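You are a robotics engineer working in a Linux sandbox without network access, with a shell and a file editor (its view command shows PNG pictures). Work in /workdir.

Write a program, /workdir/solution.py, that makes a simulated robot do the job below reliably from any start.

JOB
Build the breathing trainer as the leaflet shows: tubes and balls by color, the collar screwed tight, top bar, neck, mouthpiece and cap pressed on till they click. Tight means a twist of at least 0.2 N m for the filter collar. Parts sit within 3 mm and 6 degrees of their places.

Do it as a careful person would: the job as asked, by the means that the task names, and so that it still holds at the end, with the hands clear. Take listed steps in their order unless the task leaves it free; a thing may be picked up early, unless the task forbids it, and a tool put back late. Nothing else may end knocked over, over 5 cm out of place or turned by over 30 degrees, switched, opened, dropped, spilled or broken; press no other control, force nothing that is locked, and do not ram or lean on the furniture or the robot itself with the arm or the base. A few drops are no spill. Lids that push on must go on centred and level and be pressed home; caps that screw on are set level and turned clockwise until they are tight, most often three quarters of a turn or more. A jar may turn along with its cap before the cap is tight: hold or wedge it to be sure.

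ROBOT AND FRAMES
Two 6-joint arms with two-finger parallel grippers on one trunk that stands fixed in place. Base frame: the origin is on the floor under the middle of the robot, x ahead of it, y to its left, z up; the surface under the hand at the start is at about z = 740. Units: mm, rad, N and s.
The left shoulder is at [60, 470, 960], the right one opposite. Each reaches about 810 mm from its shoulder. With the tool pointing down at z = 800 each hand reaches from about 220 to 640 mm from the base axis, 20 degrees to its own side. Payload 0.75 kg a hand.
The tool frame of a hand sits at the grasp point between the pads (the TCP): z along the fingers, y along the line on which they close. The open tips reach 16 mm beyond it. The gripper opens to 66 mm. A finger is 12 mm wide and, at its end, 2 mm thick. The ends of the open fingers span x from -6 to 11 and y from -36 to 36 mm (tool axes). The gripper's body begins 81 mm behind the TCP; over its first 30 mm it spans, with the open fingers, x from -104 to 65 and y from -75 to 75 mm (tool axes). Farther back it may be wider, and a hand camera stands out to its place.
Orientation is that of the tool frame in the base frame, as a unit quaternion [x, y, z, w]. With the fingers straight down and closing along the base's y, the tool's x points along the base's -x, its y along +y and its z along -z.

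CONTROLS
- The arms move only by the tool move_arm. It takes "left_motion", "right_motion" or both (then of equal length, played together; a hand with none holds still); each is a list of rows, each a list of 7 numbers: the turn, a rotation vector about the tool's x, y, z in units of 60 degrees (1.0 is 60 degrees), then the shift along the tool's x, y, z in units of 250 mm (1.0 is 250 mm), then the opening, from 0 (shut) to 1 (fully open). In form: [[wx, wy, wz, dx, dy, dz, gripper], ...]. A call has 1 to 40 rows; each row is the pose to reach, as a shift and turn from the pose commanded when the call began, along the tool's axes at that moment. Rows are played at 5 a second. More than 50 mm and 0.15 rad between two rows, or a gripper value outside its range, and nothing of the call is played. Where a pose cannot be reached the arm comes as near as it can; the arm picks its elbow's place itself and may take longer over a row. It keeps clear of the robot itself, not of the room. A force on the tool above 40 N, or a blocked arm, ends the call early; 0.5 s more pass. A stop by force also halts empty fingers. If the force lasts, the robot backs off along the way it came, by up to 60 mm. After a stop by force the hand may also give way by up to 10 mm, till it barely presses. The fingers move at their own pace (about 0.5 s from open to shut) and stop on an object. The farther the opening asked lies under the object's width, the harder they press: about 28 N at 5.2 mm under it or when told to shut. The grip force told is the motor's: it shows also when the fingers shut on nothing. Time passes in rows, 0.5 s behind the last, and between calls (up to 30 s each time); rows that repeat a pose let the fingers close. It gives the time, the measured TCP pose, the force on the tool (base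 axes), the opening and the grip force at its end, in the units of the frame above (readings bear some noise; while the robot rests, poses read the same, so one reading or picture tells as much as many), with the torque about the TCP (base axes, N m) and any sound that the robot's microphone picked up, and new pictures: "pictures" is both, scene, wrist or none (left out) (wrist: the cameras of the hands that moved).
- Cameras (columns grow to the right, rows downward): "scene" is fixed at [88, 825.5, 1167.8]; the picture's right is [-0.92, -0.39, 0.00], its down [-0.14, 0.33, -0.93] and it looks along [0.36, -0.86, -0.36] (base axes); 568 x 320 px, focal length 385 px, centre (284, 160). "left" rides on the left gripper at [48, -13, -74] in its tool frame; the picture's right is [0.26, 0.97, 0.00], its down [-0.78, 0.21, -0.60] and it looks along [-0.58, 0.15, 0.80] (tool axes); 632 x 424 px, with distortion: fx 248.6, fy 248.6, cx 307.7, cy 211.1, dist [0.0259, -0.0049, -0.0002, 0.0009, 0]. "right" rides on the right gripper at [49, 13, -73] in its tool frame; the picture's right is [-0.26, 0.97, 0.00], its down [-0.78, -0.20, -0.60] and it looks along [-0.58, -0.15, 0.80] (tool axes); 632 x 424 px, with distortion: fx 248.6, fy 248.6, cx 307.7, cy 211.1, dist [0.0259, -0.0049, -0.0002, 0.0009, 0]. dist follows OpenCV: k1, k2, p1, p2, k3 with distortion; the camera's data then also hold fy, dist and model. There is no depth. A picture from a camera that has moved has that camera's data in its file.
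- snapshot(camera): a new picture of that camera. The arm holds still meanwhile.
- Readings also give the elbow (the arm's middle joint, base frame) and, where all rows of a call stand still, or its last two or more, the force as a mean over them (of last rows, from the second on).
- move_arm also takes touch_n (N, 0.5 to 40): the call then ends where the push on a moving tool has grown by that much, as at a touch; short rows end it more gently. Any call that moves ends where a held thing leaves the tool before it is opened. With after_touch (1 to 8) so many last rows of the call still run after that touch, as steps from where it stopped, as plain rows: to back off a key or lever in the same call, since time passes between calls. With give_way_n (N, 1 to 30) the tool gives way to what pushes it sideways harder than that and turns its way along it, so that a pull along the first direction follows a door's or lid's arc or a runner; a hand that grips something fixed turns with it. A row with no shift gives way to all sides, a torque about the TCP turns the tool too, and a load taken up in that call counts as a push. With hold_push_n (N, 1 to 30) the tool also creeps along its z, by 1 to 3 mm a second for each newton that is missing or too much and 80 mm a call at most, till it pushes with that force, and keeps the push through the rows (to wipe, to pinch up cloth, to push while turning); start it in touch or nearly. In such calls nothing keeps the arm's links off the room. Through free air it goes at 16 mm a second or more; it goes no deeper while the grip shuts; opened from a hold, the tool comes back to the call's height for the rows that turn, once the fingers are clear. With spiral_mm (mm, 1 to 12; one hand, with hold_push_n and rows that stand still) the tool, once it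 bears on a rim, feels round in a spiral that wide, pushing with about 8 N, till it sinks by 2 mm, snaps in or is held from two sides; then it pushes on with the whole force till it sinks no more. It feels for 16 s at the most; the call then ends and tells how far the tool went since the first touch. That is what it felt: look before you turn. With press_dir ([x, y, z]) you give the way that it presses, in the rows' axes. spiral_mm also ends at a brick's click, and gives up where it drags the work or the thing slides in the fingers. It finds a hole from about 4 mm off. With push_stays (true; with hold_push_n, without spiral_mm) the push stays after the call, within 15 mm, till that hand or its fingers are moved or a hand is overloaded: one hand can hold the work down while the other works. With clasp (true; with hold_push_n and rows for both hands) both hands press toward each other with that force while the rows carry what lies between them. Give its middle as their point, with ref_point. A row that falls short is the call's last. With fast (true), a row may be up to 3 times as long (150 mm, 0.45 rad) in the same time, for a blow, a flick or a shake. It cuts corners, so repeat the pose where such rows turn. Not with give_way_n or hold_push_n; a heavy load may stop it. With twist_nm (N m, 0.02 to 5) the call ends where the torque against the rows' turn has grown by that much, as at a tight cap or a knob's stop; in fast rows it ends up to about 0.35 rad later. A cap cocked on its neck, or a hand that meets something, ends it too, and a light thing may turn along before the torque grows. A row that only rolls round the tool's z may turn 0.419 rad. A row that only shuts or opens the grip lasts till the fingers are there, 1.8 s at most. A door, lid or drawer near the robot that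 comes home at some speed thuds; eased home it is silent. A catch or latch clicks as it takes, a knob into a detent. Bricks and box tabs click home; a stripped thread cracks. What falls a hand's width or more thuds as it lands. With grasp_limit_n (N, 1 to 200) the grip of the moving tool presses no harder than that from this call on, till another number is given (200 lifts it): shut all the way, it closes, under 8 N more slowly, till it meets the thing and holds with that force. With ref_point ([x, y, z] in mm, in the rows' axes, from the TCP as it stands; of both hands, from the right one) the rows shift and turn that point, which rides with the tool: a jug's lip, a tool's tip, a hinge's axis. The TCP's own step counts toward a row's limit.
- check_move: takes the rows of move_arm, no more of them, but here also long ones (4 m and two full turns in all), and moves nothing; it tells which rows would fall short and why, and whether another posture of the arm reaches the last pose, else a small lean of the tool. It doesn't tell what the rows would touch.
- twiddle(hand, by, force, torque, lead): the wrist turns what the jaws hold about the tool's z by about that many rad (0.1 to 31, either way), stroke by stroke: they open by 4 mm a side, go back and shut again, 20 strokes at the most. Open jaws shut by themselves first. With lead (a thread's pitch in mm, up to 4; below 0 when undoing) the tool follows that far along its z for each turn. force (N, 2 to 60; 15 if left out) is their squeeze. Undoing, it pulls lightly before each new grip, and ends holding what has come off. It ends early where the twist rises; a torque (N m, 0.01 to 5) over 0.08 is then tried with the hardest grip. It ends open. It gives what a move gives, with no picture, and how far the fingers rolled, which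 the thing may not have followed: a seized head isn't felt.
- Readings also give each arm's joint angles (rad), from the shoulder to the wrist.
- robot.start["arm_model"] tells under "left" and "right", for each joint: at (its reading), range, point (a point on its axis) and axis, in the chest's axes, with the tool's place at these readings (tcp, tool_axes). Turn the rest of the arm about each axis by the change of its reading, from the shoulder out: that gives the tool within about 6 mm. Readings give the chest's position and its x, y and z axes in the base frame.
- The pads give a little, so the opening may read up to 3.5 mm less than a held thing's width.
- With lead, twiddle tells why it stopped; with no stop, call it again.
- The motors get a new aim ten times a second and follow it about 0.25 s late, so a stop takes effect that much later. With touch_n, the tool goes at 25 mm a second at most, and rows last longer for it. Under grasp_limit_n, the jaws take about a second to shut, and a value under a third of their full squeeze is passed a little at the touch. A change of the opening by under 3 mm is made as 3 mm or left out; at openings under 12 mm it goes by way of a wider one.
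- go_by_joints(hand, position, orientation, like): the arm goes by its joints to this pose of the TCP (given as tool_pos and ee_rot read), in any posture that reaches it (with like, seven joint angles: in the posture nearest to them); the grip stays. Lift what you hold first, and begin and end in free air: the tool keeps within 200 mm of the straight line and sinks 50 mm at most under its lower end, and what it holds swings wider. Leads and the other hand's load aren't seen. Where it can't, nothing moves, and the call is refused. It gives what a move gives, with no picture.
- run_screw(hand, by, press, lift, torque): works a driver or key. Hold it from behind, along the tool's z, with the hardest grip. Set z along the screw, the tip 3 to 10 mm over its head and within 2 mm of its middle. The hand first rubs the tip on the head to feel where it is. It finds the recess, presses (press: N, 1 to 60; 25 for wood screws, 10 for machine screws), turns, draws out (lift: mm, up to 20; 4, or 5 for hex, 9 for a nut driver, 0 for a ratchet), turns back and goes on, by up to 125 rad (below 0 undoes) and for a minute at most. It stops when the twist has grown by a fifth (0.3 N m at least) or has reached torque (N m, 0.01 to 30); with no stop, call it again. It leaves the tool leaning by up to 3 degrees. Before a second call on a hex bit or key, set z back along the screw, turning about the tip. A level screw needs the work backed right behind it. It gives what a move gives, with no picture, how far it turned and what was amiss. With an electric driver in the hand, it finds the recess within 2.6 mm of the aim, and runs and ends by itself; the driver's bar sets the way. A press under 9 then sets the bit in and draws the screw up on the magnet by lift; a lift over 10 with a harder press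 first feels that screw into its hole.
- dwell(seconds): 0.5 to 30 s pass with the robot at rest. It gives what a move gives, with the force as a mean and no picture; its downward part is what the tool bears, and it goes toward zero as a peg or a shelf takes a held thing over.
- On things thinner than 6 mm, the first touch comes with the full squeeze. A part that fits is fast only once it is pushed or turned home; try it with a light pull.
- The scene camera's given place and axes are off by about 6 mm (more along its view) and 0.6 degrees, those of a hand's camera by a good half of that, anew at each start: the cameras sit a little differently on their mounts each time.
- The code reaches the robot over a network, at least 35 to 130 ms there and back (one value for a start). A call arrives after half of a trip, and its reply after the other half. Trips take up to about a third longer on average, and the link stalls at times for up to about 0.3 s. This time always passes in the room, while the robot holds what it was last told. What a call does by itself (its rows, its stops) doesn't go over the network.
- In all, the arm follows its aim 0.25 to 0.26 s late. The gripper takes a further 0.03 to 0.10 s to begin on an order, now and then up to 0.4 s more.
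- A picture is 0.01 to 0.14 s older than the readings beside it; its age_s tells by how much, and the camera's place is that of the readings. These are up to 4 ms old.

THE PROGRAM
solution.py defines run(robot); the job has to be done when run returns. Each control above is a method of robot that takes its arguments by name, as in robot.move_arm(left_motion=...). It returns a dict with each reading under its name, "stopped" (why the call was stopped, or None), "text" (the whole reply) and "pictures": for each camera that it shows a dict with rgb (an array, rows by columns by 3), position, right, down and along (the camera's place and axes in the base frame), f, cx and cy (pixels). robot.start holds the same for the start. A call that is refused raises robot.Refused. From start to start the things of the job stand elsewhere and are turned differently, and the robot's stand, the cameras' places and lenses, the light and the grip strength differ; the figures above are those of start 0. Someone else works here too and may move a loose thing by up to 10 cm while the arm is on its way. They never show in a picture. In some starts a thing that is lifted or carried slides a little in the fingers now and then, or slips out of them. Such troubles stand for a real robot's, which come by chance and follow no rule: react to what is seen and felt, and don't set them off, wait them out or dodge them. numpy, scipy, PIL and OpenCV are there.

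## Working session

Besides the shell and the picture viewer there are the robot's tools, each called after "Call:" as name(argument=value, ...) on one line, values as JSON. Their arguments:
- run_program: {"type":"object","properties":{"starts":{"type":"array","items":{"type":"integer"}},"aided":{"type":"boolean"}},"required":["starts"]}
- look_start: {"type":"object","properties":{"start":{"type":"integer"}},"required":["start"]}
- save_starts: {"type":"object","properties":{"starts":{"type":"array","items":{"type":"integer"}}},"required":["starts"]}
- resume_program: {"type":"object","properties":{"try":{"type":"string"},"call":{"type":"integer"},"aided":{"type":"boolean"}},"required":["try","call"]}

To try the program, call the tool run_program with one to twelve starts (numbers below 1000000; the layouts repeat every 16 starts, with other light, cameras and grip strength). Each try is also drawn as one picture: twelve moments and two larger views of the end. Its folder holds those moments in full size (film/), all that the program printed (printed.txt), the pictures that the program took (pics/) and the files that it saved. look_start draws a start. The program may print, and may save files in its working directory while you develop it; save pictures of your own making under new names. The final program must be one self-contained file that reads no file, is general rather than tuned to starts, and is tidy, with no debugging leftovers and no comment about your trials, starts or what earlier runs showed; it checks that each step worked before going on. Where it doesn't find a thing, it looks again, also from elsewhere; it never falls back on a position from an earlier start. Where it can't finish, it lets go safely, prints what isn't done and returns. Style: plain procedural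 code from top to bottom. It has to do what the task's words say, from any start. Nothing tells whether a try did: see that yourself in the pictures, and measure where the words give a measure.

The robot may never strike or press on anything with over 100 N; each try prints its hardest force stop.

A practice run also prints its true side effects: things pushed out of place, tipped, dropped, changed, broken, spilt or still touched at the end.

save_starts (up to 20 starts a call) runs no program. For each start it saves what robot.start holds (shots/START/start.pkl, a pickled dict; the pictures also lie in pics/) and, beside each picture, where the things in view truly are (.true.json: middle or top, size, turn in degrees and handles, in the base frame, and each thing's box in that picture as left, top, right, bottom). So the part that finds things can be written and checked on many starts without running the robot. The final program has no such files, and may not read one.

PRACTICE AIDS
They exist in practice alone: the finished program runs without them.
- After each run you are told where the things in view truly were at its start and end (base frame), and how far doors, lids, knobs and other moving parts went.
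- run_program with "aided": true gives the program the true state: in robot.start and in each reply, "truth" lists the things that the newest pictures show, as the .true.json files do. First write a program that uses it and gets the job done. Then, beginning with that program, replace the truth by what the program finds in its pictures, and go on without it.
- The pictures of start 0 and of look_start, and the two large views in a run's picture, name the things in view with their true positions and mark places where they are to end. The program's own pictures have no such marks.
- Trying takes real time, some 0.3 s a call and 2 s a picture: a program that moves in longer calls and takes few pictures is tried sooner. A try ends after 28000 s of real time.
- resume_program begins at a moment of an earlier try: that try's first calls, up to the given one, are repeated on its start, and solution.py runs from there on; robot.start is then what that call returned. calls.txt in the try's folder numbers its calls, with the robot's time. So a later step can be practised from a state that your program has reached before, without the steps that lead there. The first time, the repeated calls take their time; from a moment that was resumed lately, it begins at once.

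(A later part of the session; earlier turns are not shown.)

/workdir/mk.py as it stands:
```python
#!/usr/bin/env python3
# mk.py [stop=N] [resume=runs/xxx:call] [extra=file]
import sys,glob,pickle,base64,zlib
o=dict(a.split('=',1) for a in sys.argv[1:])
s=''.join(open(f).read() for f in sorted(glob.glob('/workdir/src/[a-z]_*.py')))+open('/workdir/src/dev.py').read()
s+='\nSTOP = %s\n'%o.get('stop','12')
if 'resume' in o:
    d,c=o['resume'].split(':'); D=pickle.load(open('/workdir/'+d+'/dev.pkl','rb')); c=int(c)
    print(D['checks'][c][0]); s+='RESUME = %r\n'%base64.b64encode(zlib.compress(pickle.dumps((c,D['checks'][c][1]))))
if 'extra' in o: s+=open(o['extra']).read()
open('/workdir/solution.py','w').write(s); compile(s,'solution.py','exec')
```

```bash
cd /workdir && cat pl.py t13.py sv.py off.py fv.py par.sh sruns
```

```text
# pl.py run : plan on found poses
exec(open('sv.py').read())
def desc(m):
    f=lambda T:'%d/%d'%(np.arccos(-T[2,2])/DEG,inverse(m['hand'],T)[0][5]/DEG)
    return '%s%.1f(%s>%s)'%(m['hand'][0],m['cost'],f(m['pick']),f(m['leave']))
def plan_all(s):
    for h in SIDE: arms[h]['reading']=joints_for(h,frame((280,400*SIDE[h],1000),downward(0,0)))
    t=time.time(); out=[]
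    for k in range(3):
        m=plan_base()
        if not m: out.append('BASE FAIL'); break
        poses['base']=m['goal']; out.append(desc(m))
        if m['last']: break
    T=poses['base']; out.append('base %s %d c%.1f'%(place(inv(poses['mat']),T[:3,3])[:2].round(),np.arctan2(T[1,0],T[0,0])/DEG,base_cost(T)))
    for n in PARTS:
        o=[]
        for k in range(5):
            m=plan_part(n)
            if not m: o.append('FAIL'); pickle.dump((dict(poses),list(seated),n),open('/tmp/fail_%s_%s.pkl'%(s,n.replace(' ','')),'wb')); break
            o.append(desc(m))
            if m['seating']: break
            poses[n]=m['goal']
        poses[n]=poses['base']@frame(SEATS[n]); seated.append(n)
        if len(o)>2 or 'FAIL' in o or m['cost']>3: out.append(n+':'+' '.join(o))
        elif len(o)>1: out.append(n+':2')
    print(s,int(time.time()-t),' | '.join(out),flush=True)
if __name__=='__main__':
  for run in sys.argv[1:]:
    D=load('runs/'+run); poses.update(pickle.load(open('runs/'+run+'/found.pkl','rb')))
    for n in PARTS: poses[n]=resting(n,poses[n])[0]
    plan_all(run[9:])
exec(open('off.py').read())
import json
def truth(s):
    tr={}
    for f in sorted(glob.glob(f'shots/{s}/pics/*.true.json')):
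        for o in json.load(open(f))['things']: tr[o['name']]=o
    return tr
def world(s):
    tr=truth(s); poses.clear(); seated.clear(); o=tr['trainer board']; poses['mat']=frame(o['centre'][:2]+[740],about(2,(o['yaw']+90)*DEG))
    o=tr.get('trainer leaflet')
    if o: R=about(2,(o['yaw']+90)*DEG); poses['leaflet']=frame(o['centre']-R@[96.5,0,133],R@about(1,30*DEG))
    poses['base']=true_base(tr['trainer base'])
    for n in PARTS:
        o=tr[TN[n]]; R=np.eye(3)
        if n=='top bar': R=about(2,o['yaw']*DEG)
        elif o['tilt']>45 and 'ball' not in n: R=about(2,(0 if 'tube' in n else 180+o['yaw']%50-25)*DEG)@about(1,np.pi/2)
        poses[n]=set_down(n,np.array(o['centre']),R)
def desc(m):
    f=lambda T:'%d/%d'%(np.arccos(-T[2,2])/DEG,inverse(m['hand'],T)[0][5]/DEG)
    return '%s%.1f(%s>%s)'%(m['hand'][0],m['cost'],f(m['pick']),f(m['leave']))
D=load('runs/009_start17')
for h in SIDE: arms[h]['reading']=joints_for(h,frame((280,400*SIDE[h],1000),downward(0,0)))
for s in eval(sys.argv[1]):
    world(s); t=time.time(); out=[]
    for k in range(3):
        m=plan_base()
        if not m: out.append('BASE FAIL'); break
        poses['base']=m['goal']; out.append(desc(m))
        if m['last']: break
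    T=poses['base']; out.append('base %s %d c%.1f'%(place(inv(poses['mat']),T[:3,3])[:2].round(),np.arctan2(T[1,0],T[0,0])/DEG,base_cost(T)))
    for n in PARTS:
        o=[]
        for k in range(4):
            m=plan_part(n)
            if not m: o.append('FAIL'); break
            o.append(desc(m))
            if m['seating']: break
            poses[n]=m['goal']
        poses[n]=poses['base']@frame(SEATS[n]); seated.append(n)
        if len(o)>1 or 'FAIL' in o or m['cost']>3: out.append(n+':'+' '.join(o))
    print(s,int(time.time()-t),' | '.join(out),flush=True)
exec(open('off.py').read())
def survey_state(run):
    D=load('runs/'+run); c=min(D['checks']); st=D['checks'][c][1]
    arms.update(copy.deepcopy(st['arms'])); poses.update(st['poses']); sightings.extend(st['sightings'])
    views=views_of(D,range(1,c+1))
    truth={}
    for e in D['calls'][:c+1]:
        for o in e.get('truth') or []: truth[o['name']]=o
    return D,views,truth
def logged_views(run,name,labels=None):
    D=load('runs/'+run); out=[]
    for f in D['fits']:
        if f['name']==name and (labels is None or f['label'] in labels):
            take_readings(decode(D['calls'][f['call']])); arms[f['hand']]['mount']=f['mount']; arms[f['hand']]['mount_error']=np.zeros(6)
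            v=last_view(f['hand']); v['T']=f['camera']; out.append((v,f))
    return out
import glob,sys
for f in sorted(glob.glob('/workdir/src/[a-z]_*.py')): exec(compile(open(f).read(),f,'exec'))
exec(open('/workdir/src/dev.py').read())
def load(d):
    D=pickle.load(open(d+'/dev.pkl','rb'))
    class R: pass
    R.start=decode(D['calls'][0])
    if D.get('first'): R.start['pictures']={h: dict(right=(1, 0, 0), down=(0, 1, 0), along=(0, 0, 1), position=(0, 0, 0)) for h in SIDE}
    link.clear(); arms.clear(); poses.clear(); seated.clear(); sightings.clear(); start_arms(R)
    return D
def decode(e):
    e=dict(e); e['pictures']={c:dict(p,rgb=cv2.imdecode(p['rgb'],1)) for c,p in e['pictures'].items()}; return e
def views_of(D,idx=None):
    out=[]
    for i,e in enumerate(D['calls']):
        if idx is not None and i not in idx: continue
        for h in e['pictures']:
            if h!='scene':
                take_readings(decode(e)); out.append(dict(last_view(h),i=i))
    return out
TN={'base':'trainer base','top bar':'top bar','filter':'pleated filter','collar':'filter collar','neck':'ribbed neck','mouthpiece':'mouthpiece','cap':'dust cap','leaflet':'trainer leaflet'}
for c in COLOURS: TN[c+' tube']=c+' banded tube'; TN[c+' ball']=c+' float ball'
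def true_base(o):
    R=about(2,o['yaw']*DEG); return frame(np.array(o['centre'])-R@[0,-34,62.5],R)
def draw(v,items,sc=2,others=(),flip=True):
    im=cv2.resize(v['rgb'][:,:,::-1],None,fx=sc,fy=sc,interpolation=cv2.INTER_CUBIC)
    im[cv2.resize(v['free'],None,fx=sc,fy=sc)<.5,2]=110
    for model,T in items:
        P,n,hue=contour(v,model,T,list(others))
        for p in pixels_of(v,place(T,P)): cv2.circle(im,tuple(np.round((p+.5)*sc-.5).astype(int)),1 if sc>1.5 else 0,(255,0,255),-1)
    return np.ascontiguousarray(im[::-1,::-1]) if flip else im
def sheet(ims,cols,f='v/a.png'):
    ims=list(ims)
    while len(ims)%cols: ims.append(ims[0]*0)
    cv2.imwrite('/workdir/'+f,np.vstack([np.hstack(ims[i:i+cols]) for i in range(0,len(ims),cols)]))
# fv.py run  call[,call..] [scale] : overlays of logged fits
exec(open('off.py').read())
D=load('runs/'+sys.argv[1]); sc=float(sys.argv[3]) if len(sys.argv)>3 else 1.2
ims=[]
for c in map(int,sys.argv[2].split(',')):
    c-=D['first']; e=decode(D['calls'][c]); take_readings(e); h=[k for k in e['pictures'] if k!='scene'][0]
    F=[f for f in D['fits'] if f['call']==c and f['label']!='sight']
    if F: arms[h]['mount']=F[0]['mount']
    v=last_view(h)
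    if F: v['T']=F[0]['camera']
    im=cv2.resize(v['rgb'][:,:,::-1],None,fx=sc,fy=sc,interpolation=cv2.INTER_CUBIC)
    for f in F:
        P,n,hue=contour(v,f['model'],f['T'],[(g['model'],g['T']) for g in F if g is not f])
        for p in pixels_of(v,place(f['T'],P)): cv2.circle(im,tuple(np.round((p+.5)*sc-.5).astype(int)),1 if sc>1.9 else 0,(255,0,255) if f['name']!='base' else (0,255,255),-1)
    if len(sys.argv)>4:
        x0,y0,x1,y1=[int(int(a)*sc) for a in sys.argv[4].split(',')]; im=im[y0:y1,x0:x1]
    im=np.ascontiguousarray(im[::-1,::-1]); cv2.putText(im,str(c+D['first']),(4,18),0,.6,(255,255,255),2); ims.append(im)
sheet(ims,max(1,min(len(ims),int(1600/ims[0].shape[1]))))
#!/bin/bash
# par.sh script args... : splits args over 2 procs
export OMP_NUM_THREADS=1 OPENBLAS_NUM_THREADS=1
s=$1; shift; printf '%s\n' "$@" | xargs -P2 -n1 python $s
017_start16 017_start33 017_start18 017_start19 017_start20 017_start21 017_start23 017_start24 017_start27 017_start28 017_start30 014_start10 014_start13
```

```bash
cd /workdir && sed -i 's/np.arccos(-T\[2,2\])/np.arccos(np.clip(-T[2,2],-1,1))/' pl.py t13.py && ./mk.py && python -m pyflakes solution.py 2>&1 | head; free -m
```

```text
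python3.13: No module named pyflakes
               total        used        free      shared  buff/cache   available
Mem:            3984         348        3257          13         601        3636
Swap:              0           0           0
```

Call:
run_program(starts=[16,18,20,29], aided=true)

```text
start 16: the program ran to its end; ended at 1552 s after 690 calls; force stops 0; side effects: none; picture: runs/018_start16/film.png
truly, at the start (base frame, mm): trainer base middle [386.0, 54.0, 808.0], turned 171.0 degrees; red banded tube middle [564.0, 218.0, 755.0], turned 87.0 degrees; red float ball middle [365.0, 185.0, 760.0], turned -90.0 degrees; yellow banded tube middle [445.0, 185.0, 798.0], turned -90.0 degrees; yellow float ball middle [393.0, 405.0, 752.0], turned -176.0 degrees; green banded tube middle [445.0, 295.0, 798.0], turned -90.0 degrees; green float ball middle [398.0, 235.0, 758.0], turned -90.0 degrees; pleated filter middle [287.0, -352.0, 753.0], turned -55.0 degrees; top bar middle [290.0, 235.0, 757.0], turned -90.0 degrees; filter collar middle [466.0, -141.0, 765.0], turned -19.0 degrees; ribbed neck middle [339.0, -246.0, 758.0], turned -135.0 degrees; mouthpiece middle [389.0, -148.0, 758.0], turned 130.0 degrees; dust cap middle [273.0, -176.0, 755.0], turned -147.0 degrees; trainer board middle [370.0, 30.0, 745.0], turned -90.0 degrees
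truly, at the end (base frame, mm): trainer base middle [312.0, 14.0, 808.0], turned -31.0 degrees; red banded tube middle [292.0, 66.0, 818.0], turned -137.0 degrees; red float ball middle [293.0, 65.0, 778.0], turned -106.0 degrees; yellow banded tube middle [330.0, 43.0, 818.0], turned -104.0 degrees; yellow float ball middle [331.0, 44.0, 778.0], turned 137.0 degrees; green banded tube middle [367.0, 22.0, 818.0], turned -85.0 degrees; green float ball middle [367.0, 23.0, 778.0], turned 119.0 degrees; top bar middle [329.0, 43.0, 876.0], turned -31.0 degrees; filter collar middle [351.0, -49.0, 791.0], turned -11.0 degrees; ribbed neck middle [294.0, -238.0, 758.0], turned -141.0 degrees; mouthpiece middle [388.0, -147.0, 758.0], turned 130.0 degrees; dust cap middle [272.0, -175.0, 755.0], turned -147.0 degrees
Trying again, since the right arm was stopped: stopped in row 3 (right hand): the arm was blocked; the commanded pose is now the measured one
Trying again, since the red ball is not in sight
Trying again, since the red ball is not in sight
Trying again, since the red ball is not in sight
Trying again, since the red ball is not in sight
Trying again, since the red ball is not in sight
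left to do: ['red ball', 'yellow ball', 'green ball', 'filter', 'collar', 'neck', 'mouthpiece', 'cap']

start 18: the program ran to its end; ended at 1199 s after 517 calls; force stops 0; side effects: none; picture: runs/018_start18/film.png
truly, at the start (base frame, mm): trainer base middle [363.0, -49.0, 808.0], turned -17.0 degrees; red banded tube middle [492.0, 190.0, 798.0], turned 145.0 degrees; red float ball middle [398.0, 146.0, 758.0], turned 155.0 degrees; yellow banded tube middle [472.0, 106.0, 798.0], turned 171.0 degrees; yellow float ball middle [439.0, 363.0, 752.0], turned -103.0 degrees; green banded tube middle [445.0, 245.0, 798.0], turned -90.0 degrees; green float ball middle [365.0, 190.0, 760.0], turned -90.0 degrees; pleated filter middle [355.0, -410.0, 753.0], turned -64.0 degrees; top bar middle [290.0, 185.0, 757.0], turned -90.0 degrees; filter collar middle [494.0, -204.0, 765.0], turned 12.0 degrees; ribbed neck middle [378.0, -327.0, 758.0], turned 55.0 degrees; mouthpiece middle [387.0, -197.0, 758.0], turned -42.0 degrees; dust cap middle [286.0, -239.0, 755.0], turned 22.0 degrees; trainer board middle [370.0, -20.0, 745.0], turned -90.0 degrees
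truly, at the end (base frame, mm): trainer base middle [334.0, -15.0, 808.0], turned -11.0 degrees; red banded tube middle [298.0, 27.0, 818.0], turned 146.0 degrees; red float ball middle [298.0, 26.0, 778.0], turned 144.0 degrees; yellow banded tube middle [341.0, 19.0, 818.0], turned -114.0 degrees; yellow float ball middle [342.0, 19.0, 778.0], turned -143.0 degrees; green banded tube middle [384.0, 10.0, 818.0], turned -91.0 degrees; green float ball middle [384.0, 11.0, 778.0], turned -101.0 degrees; pleated filter middle [355.0, -410.0, 753.0], turned -64.0 degrees; top bar middle [290.0, 185.0, 757.0], turned -90.0 degrees; filter collar middle [494.0, -204.0, 765.0], turned 12.0 degrees; ribbed neck middle [378.0, -327.0, 758.0], turned 55.0 degrees; mouthpiece middle [387.0, -197.0, 758.0], turned -42.0 degrees; dust cap middle [286.0, -239.0, 755.0], turned 22.0 degrees
Trying again, since the green ball is not in sight
Trying again, since the green ball is not in sight
Trying again, since the green ball is not in sight
Trying again, since the green ball is not in sight
Trying again, since the green ball is not in sight
Trying again, since the green ball is not in sight
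left to do: ['green ball', 'top bar', 'filter', 'collar', 'neck', 'mouthpiece', 'cap']

start 20: the program ran to its end; ended at 2037 s after 941 calls; force stops 0; side effects: none; picture: runs/018_start20/film.png
truly, at the start (base frame, mm): trainer base middle [337.0, 24.0, 807.0], turned -21.0 degrees; red banded tube middle [612.0, 204.0, 792.0], turned 159.0 degrees; red float ball middle [441.0, 171.0, 758.0], turned -49.0 degrees; yellow banded tube middle [622.0, 146.0, 755.0], turned 86.0 degrees; yellow float ball middle [428.0, 339.0, 758.0], turned -134.0 degrees; green banded tube middle [619.0, 290.0, 755.0], turned -87.0 degrees; green float ball middle [450.0, 243.0, 758.0], turned 167.0 degrees; pleated filter middle [575.0, -284.0, 751.0], turned -100.0 degrees; top bar middle [340.0, 235.0, 757.0], turned -90.0 degrees; filter collar middle [557.0, -161.0, 763.0], turned -8.0 degrees; ribbed neck middle [541.0, -352.0, 752.0], turned 142.0 degrees; mouthpiece middle [444.0, -124.0, 758.0], turned -62.0 degrees; dust cap middle [387.0, -214.0, 755.0], turned -43.0 degrees; trainer board middle [420.0, 30.0, 745.0], turned -90.0 degrees
truly, at the end (base frame, mm): trainer base middle [353.0, 20.0, 808.0], turned -37.0 degrees; red banded tube middle [339.0, 74.0, 818.0], turned 142.0 degrees; red float ball middle [339.0, 74.0, 778.0], turned -53.0 degrees; yellow banded tube middle [374.0, 48.0, 818.0], turned 8.0 degrees; yellow float ball middle [374.0, 49.0, 778.0], turned -168.0 degrees; green banded tube middle [409.0, 21.0, 818.0], turned 96.0 degrees; green float ball middle [409.0, 22.0, 778.0], turned 145.0 degrees; top bar middle [374.0, 47.0, 876.0], turned -38.0 degrees; filter collar middle [386.0, -47.0, 791.0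], turned 101.0 degrees; mouthpiece middle [386.0, -46.0, 874.0], turned -111.0 degrees; dust cap middle [386.0, -46.0, 887.0], turned -24.0 degrees
Trying again, since the red ball is not in sight
Trying again, since the red ball is not in sight
Trying again, since the red ball is not in sight
Trying again, since the red ball is not in sight
Trying again, since the red ball is not in sight
Trying again, since the red ball is not in sight
left to do: ['red ball', 'yellow ball', 'green ball']

start 29: the program ran to its end; ended at 1070 s after 502 calls; force stops 0; side effects: none; picture: runs/018_start29/film.png
truly, at the start (base frame, mm): trainer base middle [381.0, -13.0, 807.0], turned -116.0 degrees; red banded tube middle [545.0, 240.0, 798.0], turned -90.0 degrees; red float ball middle [465.0, 185.0, 760.0], turned -90.0 degrees; yellow banded tube middle [545.0, 185.0, 798.0], turned -90.0 degrees; yellow float ball middle [457.0, 410.0, 752.0], turned -142.0 degrees; green banded tube middle [545.0, 295.0, 798.0], turned -90.0 degrees; green float ball middle [501.0, 243.0, 758.0], turned -25.0 degrees; pleated filter middle [481.0, -314.0, 753.0], turned -25.0 degrees; top bar middle [363.0, 243.0, 757.0], turned -122.0 degrees; filter collar middle [592.0, -148.0, 765.0], turned -52.0 degrees; ribbed neck middle [470.0, -253.0, 758.0], turned -72.0 degrees; mouthpiece middle [440.0, -150.0, 763.0], turned -90.0 degrees; dust cap middle [385.0, -205.0, 755.0], turned -90.0 degrees; trainer board middle [470.0, 30.0, 745.0], turned -90.0 degrees
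truly, at the end (base frame, mm): trainer base middle [378.0, 38.0, 808.0], turned -61.0 degrees; red banded tube middle [387.0, 94.0, 818.0], turned -85.0 degrees; red float ball middle [386.0, 95.0, 778.0], turned -106.0 degrees; yellow banded tube middle [408.0, 55.0, 818.0], turned 177.0 degrees; yellow float ball middle [408.0, 55.0, 778.0], turned -172.0 degrees; green banded tube middle [428.0, 16.0, 818.0], turned -113.0 degrees; pleated filter middle [481.0, -314.0, 753.0], turned -25.0 degrees; top bar middle [363.0, 243.0, 757.0], turned -122.0 degrees; filter collar middle [592.0, -148.0, 765.0], turned -52.0 degrees; ribbed neck middle [470.0, -253.0, 758.0], turned -72.0 degrees; mouthpiece middle [440.0, -150.0, 763.0], turned -90.0 degrees; dust cap middle [385.0, -205.0, 755.0], turned -90.0 degrees
Trying again, since the red ball is not in sight
Trying again, since the red ball is not in sight
Trying again, since the red ball is not in sight
Trying again, since the red ball is not in sight
Trying again, since the red ball is not in sight
Trying again, since the red ball is not in sight
left to do: ['red ball', 'yellow ball', 'green ball', 'top bar', 'filter', 'collar', 'neck', 'mouthpiece', 'cap']
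```

```bash
cd /workdir; grep -v "fit \|turn \|slid\|moved\|  truth" runs/018_start20/log.txt | cut -c1-220 | head -230
```

```text
[43] found red tube 0.84 [-1.8 -2.4 -1.2] True 0
[43] found yellow tube 0.83 [-2.4 -2.  -0.6] False 90
[43] found green tube 0.82 [-2.4 -1.   0.4] False 90
[43] found red ball 0.82 [-2.4 -1.5 -0.7] True 0
[43] found yellow ball 0.79 [-1.9 -1.  -1.5] True 0
[43] found green ball 0.71 [-2.2 -1.6 -0.9] True 0
[43] found top bar 0.95 [-2.5 -1.4 -0.1] True 0
[43] found filter 0.92 [-4.6 -2.9 -2. ] False 90
[43] found collar 0.84 [-4.  -2.6 -2.9] True 12
[43] found neck 0.77 [-4.6 -2.9 -3. ] False 90
[43] found mouthpiece 0.89 [-4.4 -2.1 -1.5] False 90
[43] found cap 0.93 [-4.4 -1.7 -1.6] True 0
[43] CHECK survey real 332 sim 117.0
[43] MOVE base left 6.76 False [376.  40. 746.]
[49]   grip 17.6 32.5
[69] CHECK ['red tube'] 0 real 459 sim 209.4
[69] MOVE red tube left 1.33 True [340.5  68.2 764.9]
[80]   grip 29.8 32.9
[93]   lowered [ 2.1 -1.8  1. ] [3.6, -4.0, 0.3]
[94]   tried [ 1.  -1.3  0.3] [1.7, -0.6, -2.8]
[97]      off seat [-1.  -0.3  0.8 -0.1  0.3 -0. ] [[344.0, 69.0, 818.0], [766.0, 870.0], 0]
[97]   on seat red tube [81.] [93]
[97] CHECK ['red tube'] 1 real 546 sim 258.9
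[97] MOVE yellow tube left 7.52 False [461.  504.9 755.9]
[104]   grip 28.8 33.1
[113] CHECK ['yellow tube'] 1 real 633 sim 308.8
[113] MOVE yellow tube left 2.9 False [461. 288. 746.]
[120]   grip 29.2 32.8
[128] CHECK ['yellow tube'] 1 real 705 sim 348.3
[128] MOVE yellow tube left 0.02 True [375.5  39.8 764.7]
[134]   grip 29.8 33.1
[135]   route lack -0.13
[143]   lowered [ 0.7 -1.3  0.1] [-1.5, 1.4, 0.4]
[144]   tried [-0.1 -0.2 -0.5] [0.6, -0.9, -1.1]
[147]      off seat [-0.1 -0.1  0.5 -0.5 -0.3 -0. ] [[378.0, 43.0, 818.0], [766.0, 870.0], 0]
[147]   on seat yellow tube [75.] [94]
[147] CHECK ['yellow tube'] 2 real 768 sim 383.3
[147] MOVE green tube left 5.71 False [461.  504.9 755.9]
[154]   grip 29.8 33.0
[162] CHECK ['green tube'] 2 real 857 sim 429.8
[162] MOVE green tube left 3.33 False [461. 288. 746.]
[170]   grip 29.0 32.9
[178] CHECK ['green tube'] 2 real 931 sim 473.8
[178] MOVE green tube left 0.44 True [408.5  12.5 764.2]
[185]   grip 29.8 32.9
[186]   route lack -1.08
[199]   lowered [ 0.4 -0.6  0.4] [1.6, -0.4, -0.3]
[200]   tried [-0.2 -0.   0.9] [-4.9, 7.8, -2.4]
[203]      off seat [-1.   0.3  0.8  0.1  0.2 -0. ] [[411.0, 15.0, 818.0], [766.0, 870.0], 0]
[203]   on seat green tube [70.] [96]
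[203] CHECK ['green tube'] 3 real 1007 sim 514.8
[203] MOVE red ball left 2.06 True [341.   68.6 864.5]
[209]   grip 22.2 33.5
[215]   lowered [ 0.7 -0.4 -0.6] [2.5, -3.8, -0.6]
[216]    ! None ['heard: thud']
[218]      off seat [ 0.  0.  0. -0.  0.  0.] [[344.0, 70.0, 778.0], [765.0, 791.0], 4]
[218] CHECK ['red ball'] 4 real 1048 sim 539.7
[218] MOVE yellow ball left 2.17 False [461. 303. 746.]
[225]   grip 22.2 33.0
[232] CHECK ['yellow ball'] 4 real 1083 sim 564.8
[232] MOVE yellow ball left 2.07 True [374.6  38.9 864.8]
[240]   grip 22.2 33.3
[251]   lowered [-0.2 -0.1  0. ] [-1.1, 2.4, -1.0]
[252]    ! None ['heard: thud']
[254]      off seat [ 0.  0.  0. -0. -0.  0.] [[378.0, 42.0, 778.0], [764.0, 792.0], 6]
[254] CHECK ['yellow ball'] 5 real 1127 sim 597.2
[254] MOVE green ball left 2.96 True [409.4  11.6 863.5]
[261]   grip 22.2 33.1
[273]   lowered [ 0.1  0.7 -1.1] [1.7, -3.3, 0.1]
[274]    ! None ['heard: thud']
[276]      off seat [ 0. -0.  0.  0.  0. -0.] [[412.0, 15.0, 778.0], [764.0, 792.0], 9]
[289]   on seat green ball [ 2.  0. 21. 24.  0. 65.] [6, 0, 16, 8, 0, 15]
[289]   on seat yellow ball [37.  0. 88. 24.  0. 66.] [9, 0, 17, 8, 0, 13]
[289]   on seat red ball [78.  0. 50.  0.  0. 13.] [21, 0, 16, 0, 0, 10]
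[289]   on seat green tube [66. 60. 68. 60. 70. 78.] [68, 88, 81, 101, 118, 56]
[289]   on seat yellow tube [69. 69. 61. 77. 70. 75.] [77, 89, 55, 106, 115, 51]
[289]   on seat red tube [66. 74. 79. 70. 76. 73.] [63, 87, 67, 48, 110, 38]
[289] CHECK ['green ball'] 6 real 1218 sim 665.7
[289] MOVE top bar left 0.58 True [374.4  40.3 863.3]
[297]   grip 36.8 33.2
[307]   lowered [ 1.1 -1.1  5.5] [-1.1, 1.0, 4.1]
[308]   tried [ 0.6 -1.   5.5] [0.2, 0.9, 2.1]
[316]   lowered [ 0.4 -1.1  5.1] [2.7, -5.1, 6.3]
[317]   tried [ 0.2 -0.8  5. ] [-2.0, 2.1, 1.3]
[326]   lowered [ 1.8 -2.   2.5] [4.7, -7.6, 3.8]
[327]   tried [ 1.5 -0.5  1.5] [1.4, -3.0, -0.9]
[328]   press 10 [ 2.1  1.2  0.8 -0.   0.1  0.3] [5.1, -6.7, 7.9] 36.8
[329]   press 15 [ 2.5  1.   0.3 -0.2  0.1  0.3] [3.2, -3.4, 11.4] 36.8
[330]   press 20 [ 2.6  1.8  0.2 -0.2  0.3  0.3] [2.8, -1.4, 15.1] 36.8
[331]    ! None ['heard: snap']
[331]   press 25 [ 3.1  1.5 -1.1 -0.4  0.4  0.4] [6.0, -5.6, 17.0] 36.8
[332]   unloaded [ 1.7  2.1 -1.2  0.2  0.3  0.2] [-2.1, 3.4, -4.7]
[335]      off seat [ 1.3  0.   1.8 -0.5  2.  -0.1] [[378.0, 47.0, 876.0], [864.0, 887.0], 0]
[335] CHECK ['top bar'] 7 real 1362 sim 741.4
[335] MOVE filter right 6.63 False [ 314.7 -170.5  757.5]
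[342]   grip 21.6 32.9
[350] CHECK ['filter'] 7 real 1421 sim 784.9
[350] MOVE filter right 5.35 False [ 326. -177.  746.]
[358]   grip 21.8 32.7
[367] CHECK ['filter'] 7 real 1471 sim 820.5
[367] MOVE filter right 2.61 True [386.7 -52.3 765.7]
[373]   grip 21.6 33.2
[387]   lowered [1.  1.5 0.6] [2.1, 3.6, -0.4]
[390]      off seat [ 0.4 -0.7  3.2 -0.1  0.5 -0. ] [[390.0, -47.0, 779.0], [766.0, 792.0], 180]
[390]   on seat filter [60.] [58]
[390] CHECK ['filter'] 8 real 1529 sim 858.8
[390] MOVE collar right 1.13 False [ 326. -177.  746.]
[400]   grip 16.4 33.0
[407] CHECK ['collar'] 8 real 1586 sim 896.2
[407] MOVE collar right 0.02 True [385.6 -48.8 778.8]
[413]   grip 16.4 33.1
[423]   lowered [1.9 3.3 4.2] [-1.4, -2.5, 0.3]
[424]   tried [1.6 2.2 3.4] [-0.2, 0.1, 0.7]
[424]   strokes -107.0 101.0
[424]   steady [inf 5.6 3.9 4.  7.  inf inf 7.  5.9 6.3 8.7 inf] [-20.5  15.3  31.   37.7  20.5   5.9 -18.1   5.   16.3  21.8   8.9  -6.7]
[507]   collar ends True [-4.  -0.8  3.9]
[515] CHECK ['collar'] 9 real 2077 sim 1075.7
[515] MOVE neck right 5.24 False [ 326. -177.  746.]
[525]   grip 22.6 33.2
[532] CHECK ['neck'] 9 real 2142 sim 1113.3
[532] MOVE neck right 0.01 True [381.7 -49.  794.2]
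[538]   grip 22.8 33.8
[552]   lowered [2.1 1.2 6. ] [0.2, 0.3, 6.8]
[553]   tried [1.7 1.7 6.6] [-0.1, -0.3, 4.5]
[554]   press 10 [ 0.9  0.8  5.5  0.4 -0.5 -0.2] [-1.6, -0.3, 13.3] 22.8
[555]    ! None ['heard: snap']
[555]   press 15 [ 0.8  0.7  4.9  0.4 -0.5 -0.2] [-0.6, -1.3, 17.2] 22.8
[556]   unloaded [ 0.6  0.5  5.5  0.3 -0.4 -0.2] [-2.6, -2.8, 1.9]
[559]      off seat [ 0.2 -0.5  7.3  1.2 -0.4  0. ] [[386.0, -47.0, 833.0], [797.0, 869.0], 0]
[559] CHECK ['neck'] 10 real 2239 sim 1159.2
[559] MOVE mouthpiece right 3.76 False [ 310.8 -168.2  757.8]
[565]   grip 23.0 33.2
[573] CHECK ['mouthpiece'] 10 real 2300 sim 1193.7
[573] MOVE mouthpiece right 3.42 False [ 326. -177.  746.]
[580]   grip 23.0 33.1
[588] CHECK ['mouthpiece'] 10 real 2360 sim 1227.8
[588] MOVE mouthpiece right 0.67 True [381.9 -48.5 852.7]
[595]   grip 23.0 32.4
[607]   lowered [ 0.9 -0.2  9.2] [-0.3, -0.6, 8.4]
[608]   tried [ 0.9 -0.2  8.9] [-4.5, -7.0, 5.1]
[609]    ! None ['heard: snap']
[609]   press 10 [ 0.6 -0.9  4.2  0.2 -0.2 -0.1] [-2.2, -2.5, 10.3] 23.0
[610]   unloaded [ 0.4 -1.2  4.5  0.1 -0.1 -0.1] [-4.5, -6.9, -1.2]
[613]      off seat [-0.4  0.1  4.9  0.   0.6 -0. ] [[386.0, -47.0, 874.0], [856.0, 892.0], 1]
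[613] CHECK ['mouthpiece'] 11 real 2462 sim 1271.1
[613] MOVE cap right 0.7 True [382.5 -49.5 873.3]
[620]   grip 22.4 33.1
[634]   lowered [0.9 0.3 4.9] [-6.2, -8.7, -0.8]
[635]   tried [1.1 0.5 4.9] [-4.8, -6.1, 2.4]
[636]    ! None ['heard: snap']
[636]   press 10 [-0.4  0.3  2.8  0.  -0.1 -0. ] [-4.1, -4.7, 10.2] 22.4
[637]   unloaded [-0.5  0.2  3.1 -0.  -0.  -0.1] [-2.1, -3.3, -0.1]
[640]      off seat [ 0.1 -0.6  3.2  0.9 -0.5  0. ] [[386.0, -46.0, 887.0], [878.0, 897.0], 0]
[653]   on seat cap [86. 82. 89. 89. 91.  0.] [41, 40, 35, 46, 28, 0]
[653]   on seat mouthpiece [38. 52. 33. 37. 60.  0.] [23, 20, 12, 17, 16, 0]
[653]   on seat neck [31. 42. 30. 45. 35. 28.] [31, 44, 21, 35, 7, 15]
[653]   on seat collar [94. 75. 77. 81.  0. 68.] [33, 29, 27, 29, 0, 13]
[653]   on seat top bar [84. 58. 94. 88. 88. 94.] [95, 82, 53, 133, 107, 97]
[653]   on seat green ball [8. 0. 0. 0. 0. 0.] [7, 0, 0, 0, 0, 0]
[653]   on seat yellow ball [33.  0.  0.  0.  0.  0.] [9, 0, 0, 0, 0, 0]
[653]   on seat red ball [31.  0.  0.  0.  0.  0.] [8, 0, 0, 0, 0, 0]
[653]   on seat green tube [81. 70.  0.  0. 50.  0.] [45, 62, 0, 0, 31, 0]
[653]   on seat yellow tube [82. 63.  0.  0. 55.  0.] [47, 72, 0, 0, 40, 0]
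[653]   on seat red tube [65. 71.  0.  0. 60.  0.] [13, 70, 0, 0, 36, 0]
[653] CHECK ['cap'] 9 real 2612 sim 1352.5
[659]   look for red ball left True 0.0 False [339.0, 74.0, 778.0]
[673]   look for red ball left False 0.0 False [339.0, 74.0, 778.0]
[688]   look for red ball right False 0.0 False [339.0, 74.0, 778.0]
[688] TROUBLE the red ball is not in sight
[703]   on seat cap [88. 81. 91. 90. 81.  0.] [44, 29, 35, 47, 28, 0]
[703]   on seat mouthpiece [37. 52. 22. 38. 44.  0.] [17, 19, 10, 20, 17, 0]
[703]   on seat neck [28. 49. 26. 44. 75. 29.] [31, 35, 20, 39, 31, 16]
[703]   on seat collar [90. 75. 81. 80. 96. 72.] [31, 29, 27, 29, 15, 18]
[703]   on seat top bar [84. 58. 81. 87. 76. 94.] [96, 83, 53, 132, 121, 95]
[703]   on seat green tube [80. 73.  0.  0.  0.  0.] [43, 62, 0, 0, 0, 0]
[703]   on seat yellow tube [83. 66.  0.  0.  0.  0.] [46, 74, 0, 0, 0, 0]
[703]   on seat red tube [76. 77.  0.  0.  0.  0.] [20, 65, 0, 0, 0, 0]
[703]   on seat red ball [31.  0.  0.  0.  0.  0.] [8, 0, 0, 0, 0, 0]
[703] CHECK ['red ball'] 9 real 2783 sim 1472.7
[709]   look for red ball left True 0.0 False [339.0, 74.0, 778.0]
[723]   look for red ball left False 0.0 False [339.0, 74.0, 778.0]
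[738]   look for red ball right False 0.0 False [339.0, 74.0, 778.0]
[738] TROUBLE the red ball is not in sight
[753]   on seat cap [90. 75. 88. 88. 93.  0.] [43, 39, 35, 47, 26, 0]
[753]   on seat mouthpiece [41. 47. 27. 28. 72.  0.] [23, 21, 11, 18, 23, 0]
[753]   on seat neck [34. 51. 27. 35. 44. 10.] [31, 37, 20, 34, 8, 13]
[753]   on seat collar [93. 78. 74. 76.  0. 74.] [33, 29, 27, 29, 0, 14]
[753]   on seat top bar [84. 61. 94. 87. 88. 95.] [93, 83, 52, 129, 104, 93]
[753]   on seat green tube [78. 71.  0.  0. 49.  0.] [47, 62, 0, 0, 31, 0]
[753]   on seat yellow tube [88. 65.  0.  0. 54.  0.] [41, 70, 0, 0, 39, 0]
[753]   on seat red tube [78. 73.  0.  0. 64.  0.] [18, 63, 0, 0, 29, 0]
[753]   on seat red ball [37.  0.  0.  0.  0.  0.] [8, 0, 0, 0, 0, 0]
[753] CHECK ['red ball'] 9 real 2960 sim 1593.4
[759]   look for red ball left True 0.0 False [339.0, 74.0, 778.0]
[773]   look for red ball left False 0.0 False [339.0, 74.0, 778.0]
[788]   look for red ball right False 0.0 False [339.0, 74.0, 778.0]
[788] TROUBLE the red ball is not in sight
[803]   on seat cap [93. 85. 83. 89. 85.  0.] [36, 28, 48, 46, 28, 0]
[803]   on seat mouthpiece [40. 56. 51. 46. 35.  0.] [18, 16, 23, 20, 16, 0]
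[803]   on seat neck [31. 55. 34. 41. 64. 34.] [23, 37, 42, 39, 31, 15]
[803]   on seat collar [85. 75. 87. 83. 96. 77.] [29, 29, 30, 29, 17, 14]
[803]   on seat top bar [86. 60. 66. 87. 80. 93.] [118, 86, 104, 131, 121, 94]
[803]   on seat green tube [67. 71. 67.  0.  0.  0.] [27, 59, 58, 0, 0, 0]
[803]   on seat yellow tube [59. 61. 78.  0.  0.  0.] [15, 72, 34, 0, 0, 0]
[803]   on seat red tube [70. 72. 94.  0.  0.  0.] [16, 63, 28, 0, 0, 0]
[803]   on seat red ball [38.  0.  0.  0.  0.  0.] [12, 0, 0, 0, 0, 0]
[803] CHECK ['red ball'] 9 real 3149 sim 1712.2
[809]   look for red ball left True 0.0 False [339.0, 74.0, 778.0]
[823]   look for red ball left False 0.0 False [339.0, 74.0, 778.0]
[838]   look for red ball right False 0.0 False [339.0, 74.0, 778.0]
[838] TROUBLE the red ball is not in sight
[853]   on seat cap [88. 75. 79. 90. 88.  0.] [37, 42, 47, 46, 28, 0]
[853]   on seat mouthpiece [44. 45. 45. 48. 52.  0.] [17, 24, 24, 21, 19, 0]
[853]   on seat neck [27. 51. 35. 41. 68. 32.] [22, 48, 46, 40, 34, 17]
[853]   on seat collar [85. 72. 87. 81. 97. 76.] [25, 29, 29, 29, 18, 15]
[853]   on seat top bar [86. 61. 66. 88. 79. 94.] [118, 83, 102, 132, 121, 93]
[853]   on seat green tube [71. 66. 70.  0.  0.  0.] [31, 61, 56, 0, 0, 0]
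[853]   on seat yellow tube [71. 62. 77.  0.  0.  0.] [19, 71, 35, 0, 0, 0]
[853]   on seat red tube [72. 70. 92.  0.  0.  0.] [17, 67, 27, 0, 0, 0]
[853]   on seat red ball [50.  0.  0.  0.  0.  0.] [12, 0, 0, 0, 0, 0]
[853] CHECK ['red ball'] 9 real 3319 sim 1831.4
[859]   look for red ball left True 0.0 False [339.0, 74.0, 778.0]
[873]   look for red ball left False 0.0 False [339.0, 74.0, 778.0]
[888]   look for red ball right False 0.0 False [339.0, 74.0, 778.0]
[888] TROUBLE the red ball is not in sight
[903]   on seat cap [91. 84. 86. 90. 86.  0.] [38, 34, 48, 47, 28, 0]
[903]   on seat mouthpiece [47. 43. 51. 37. 51.  0.] [17, 22, 25, 18, 18, 0]
[903]   on seat neck [31. 54. 37. 41. 66. 31.] [23, 35, 45, 34, 33, 16]
[903]   on seat collar [88. 74. 87. 79. 96. 73.] [30, 29, 28, 28, 17, 14]
[903]   on seat top bar [84. 62. 66. 87. 79. 97.] [120, 82, 104, 132, 121, 95]
```

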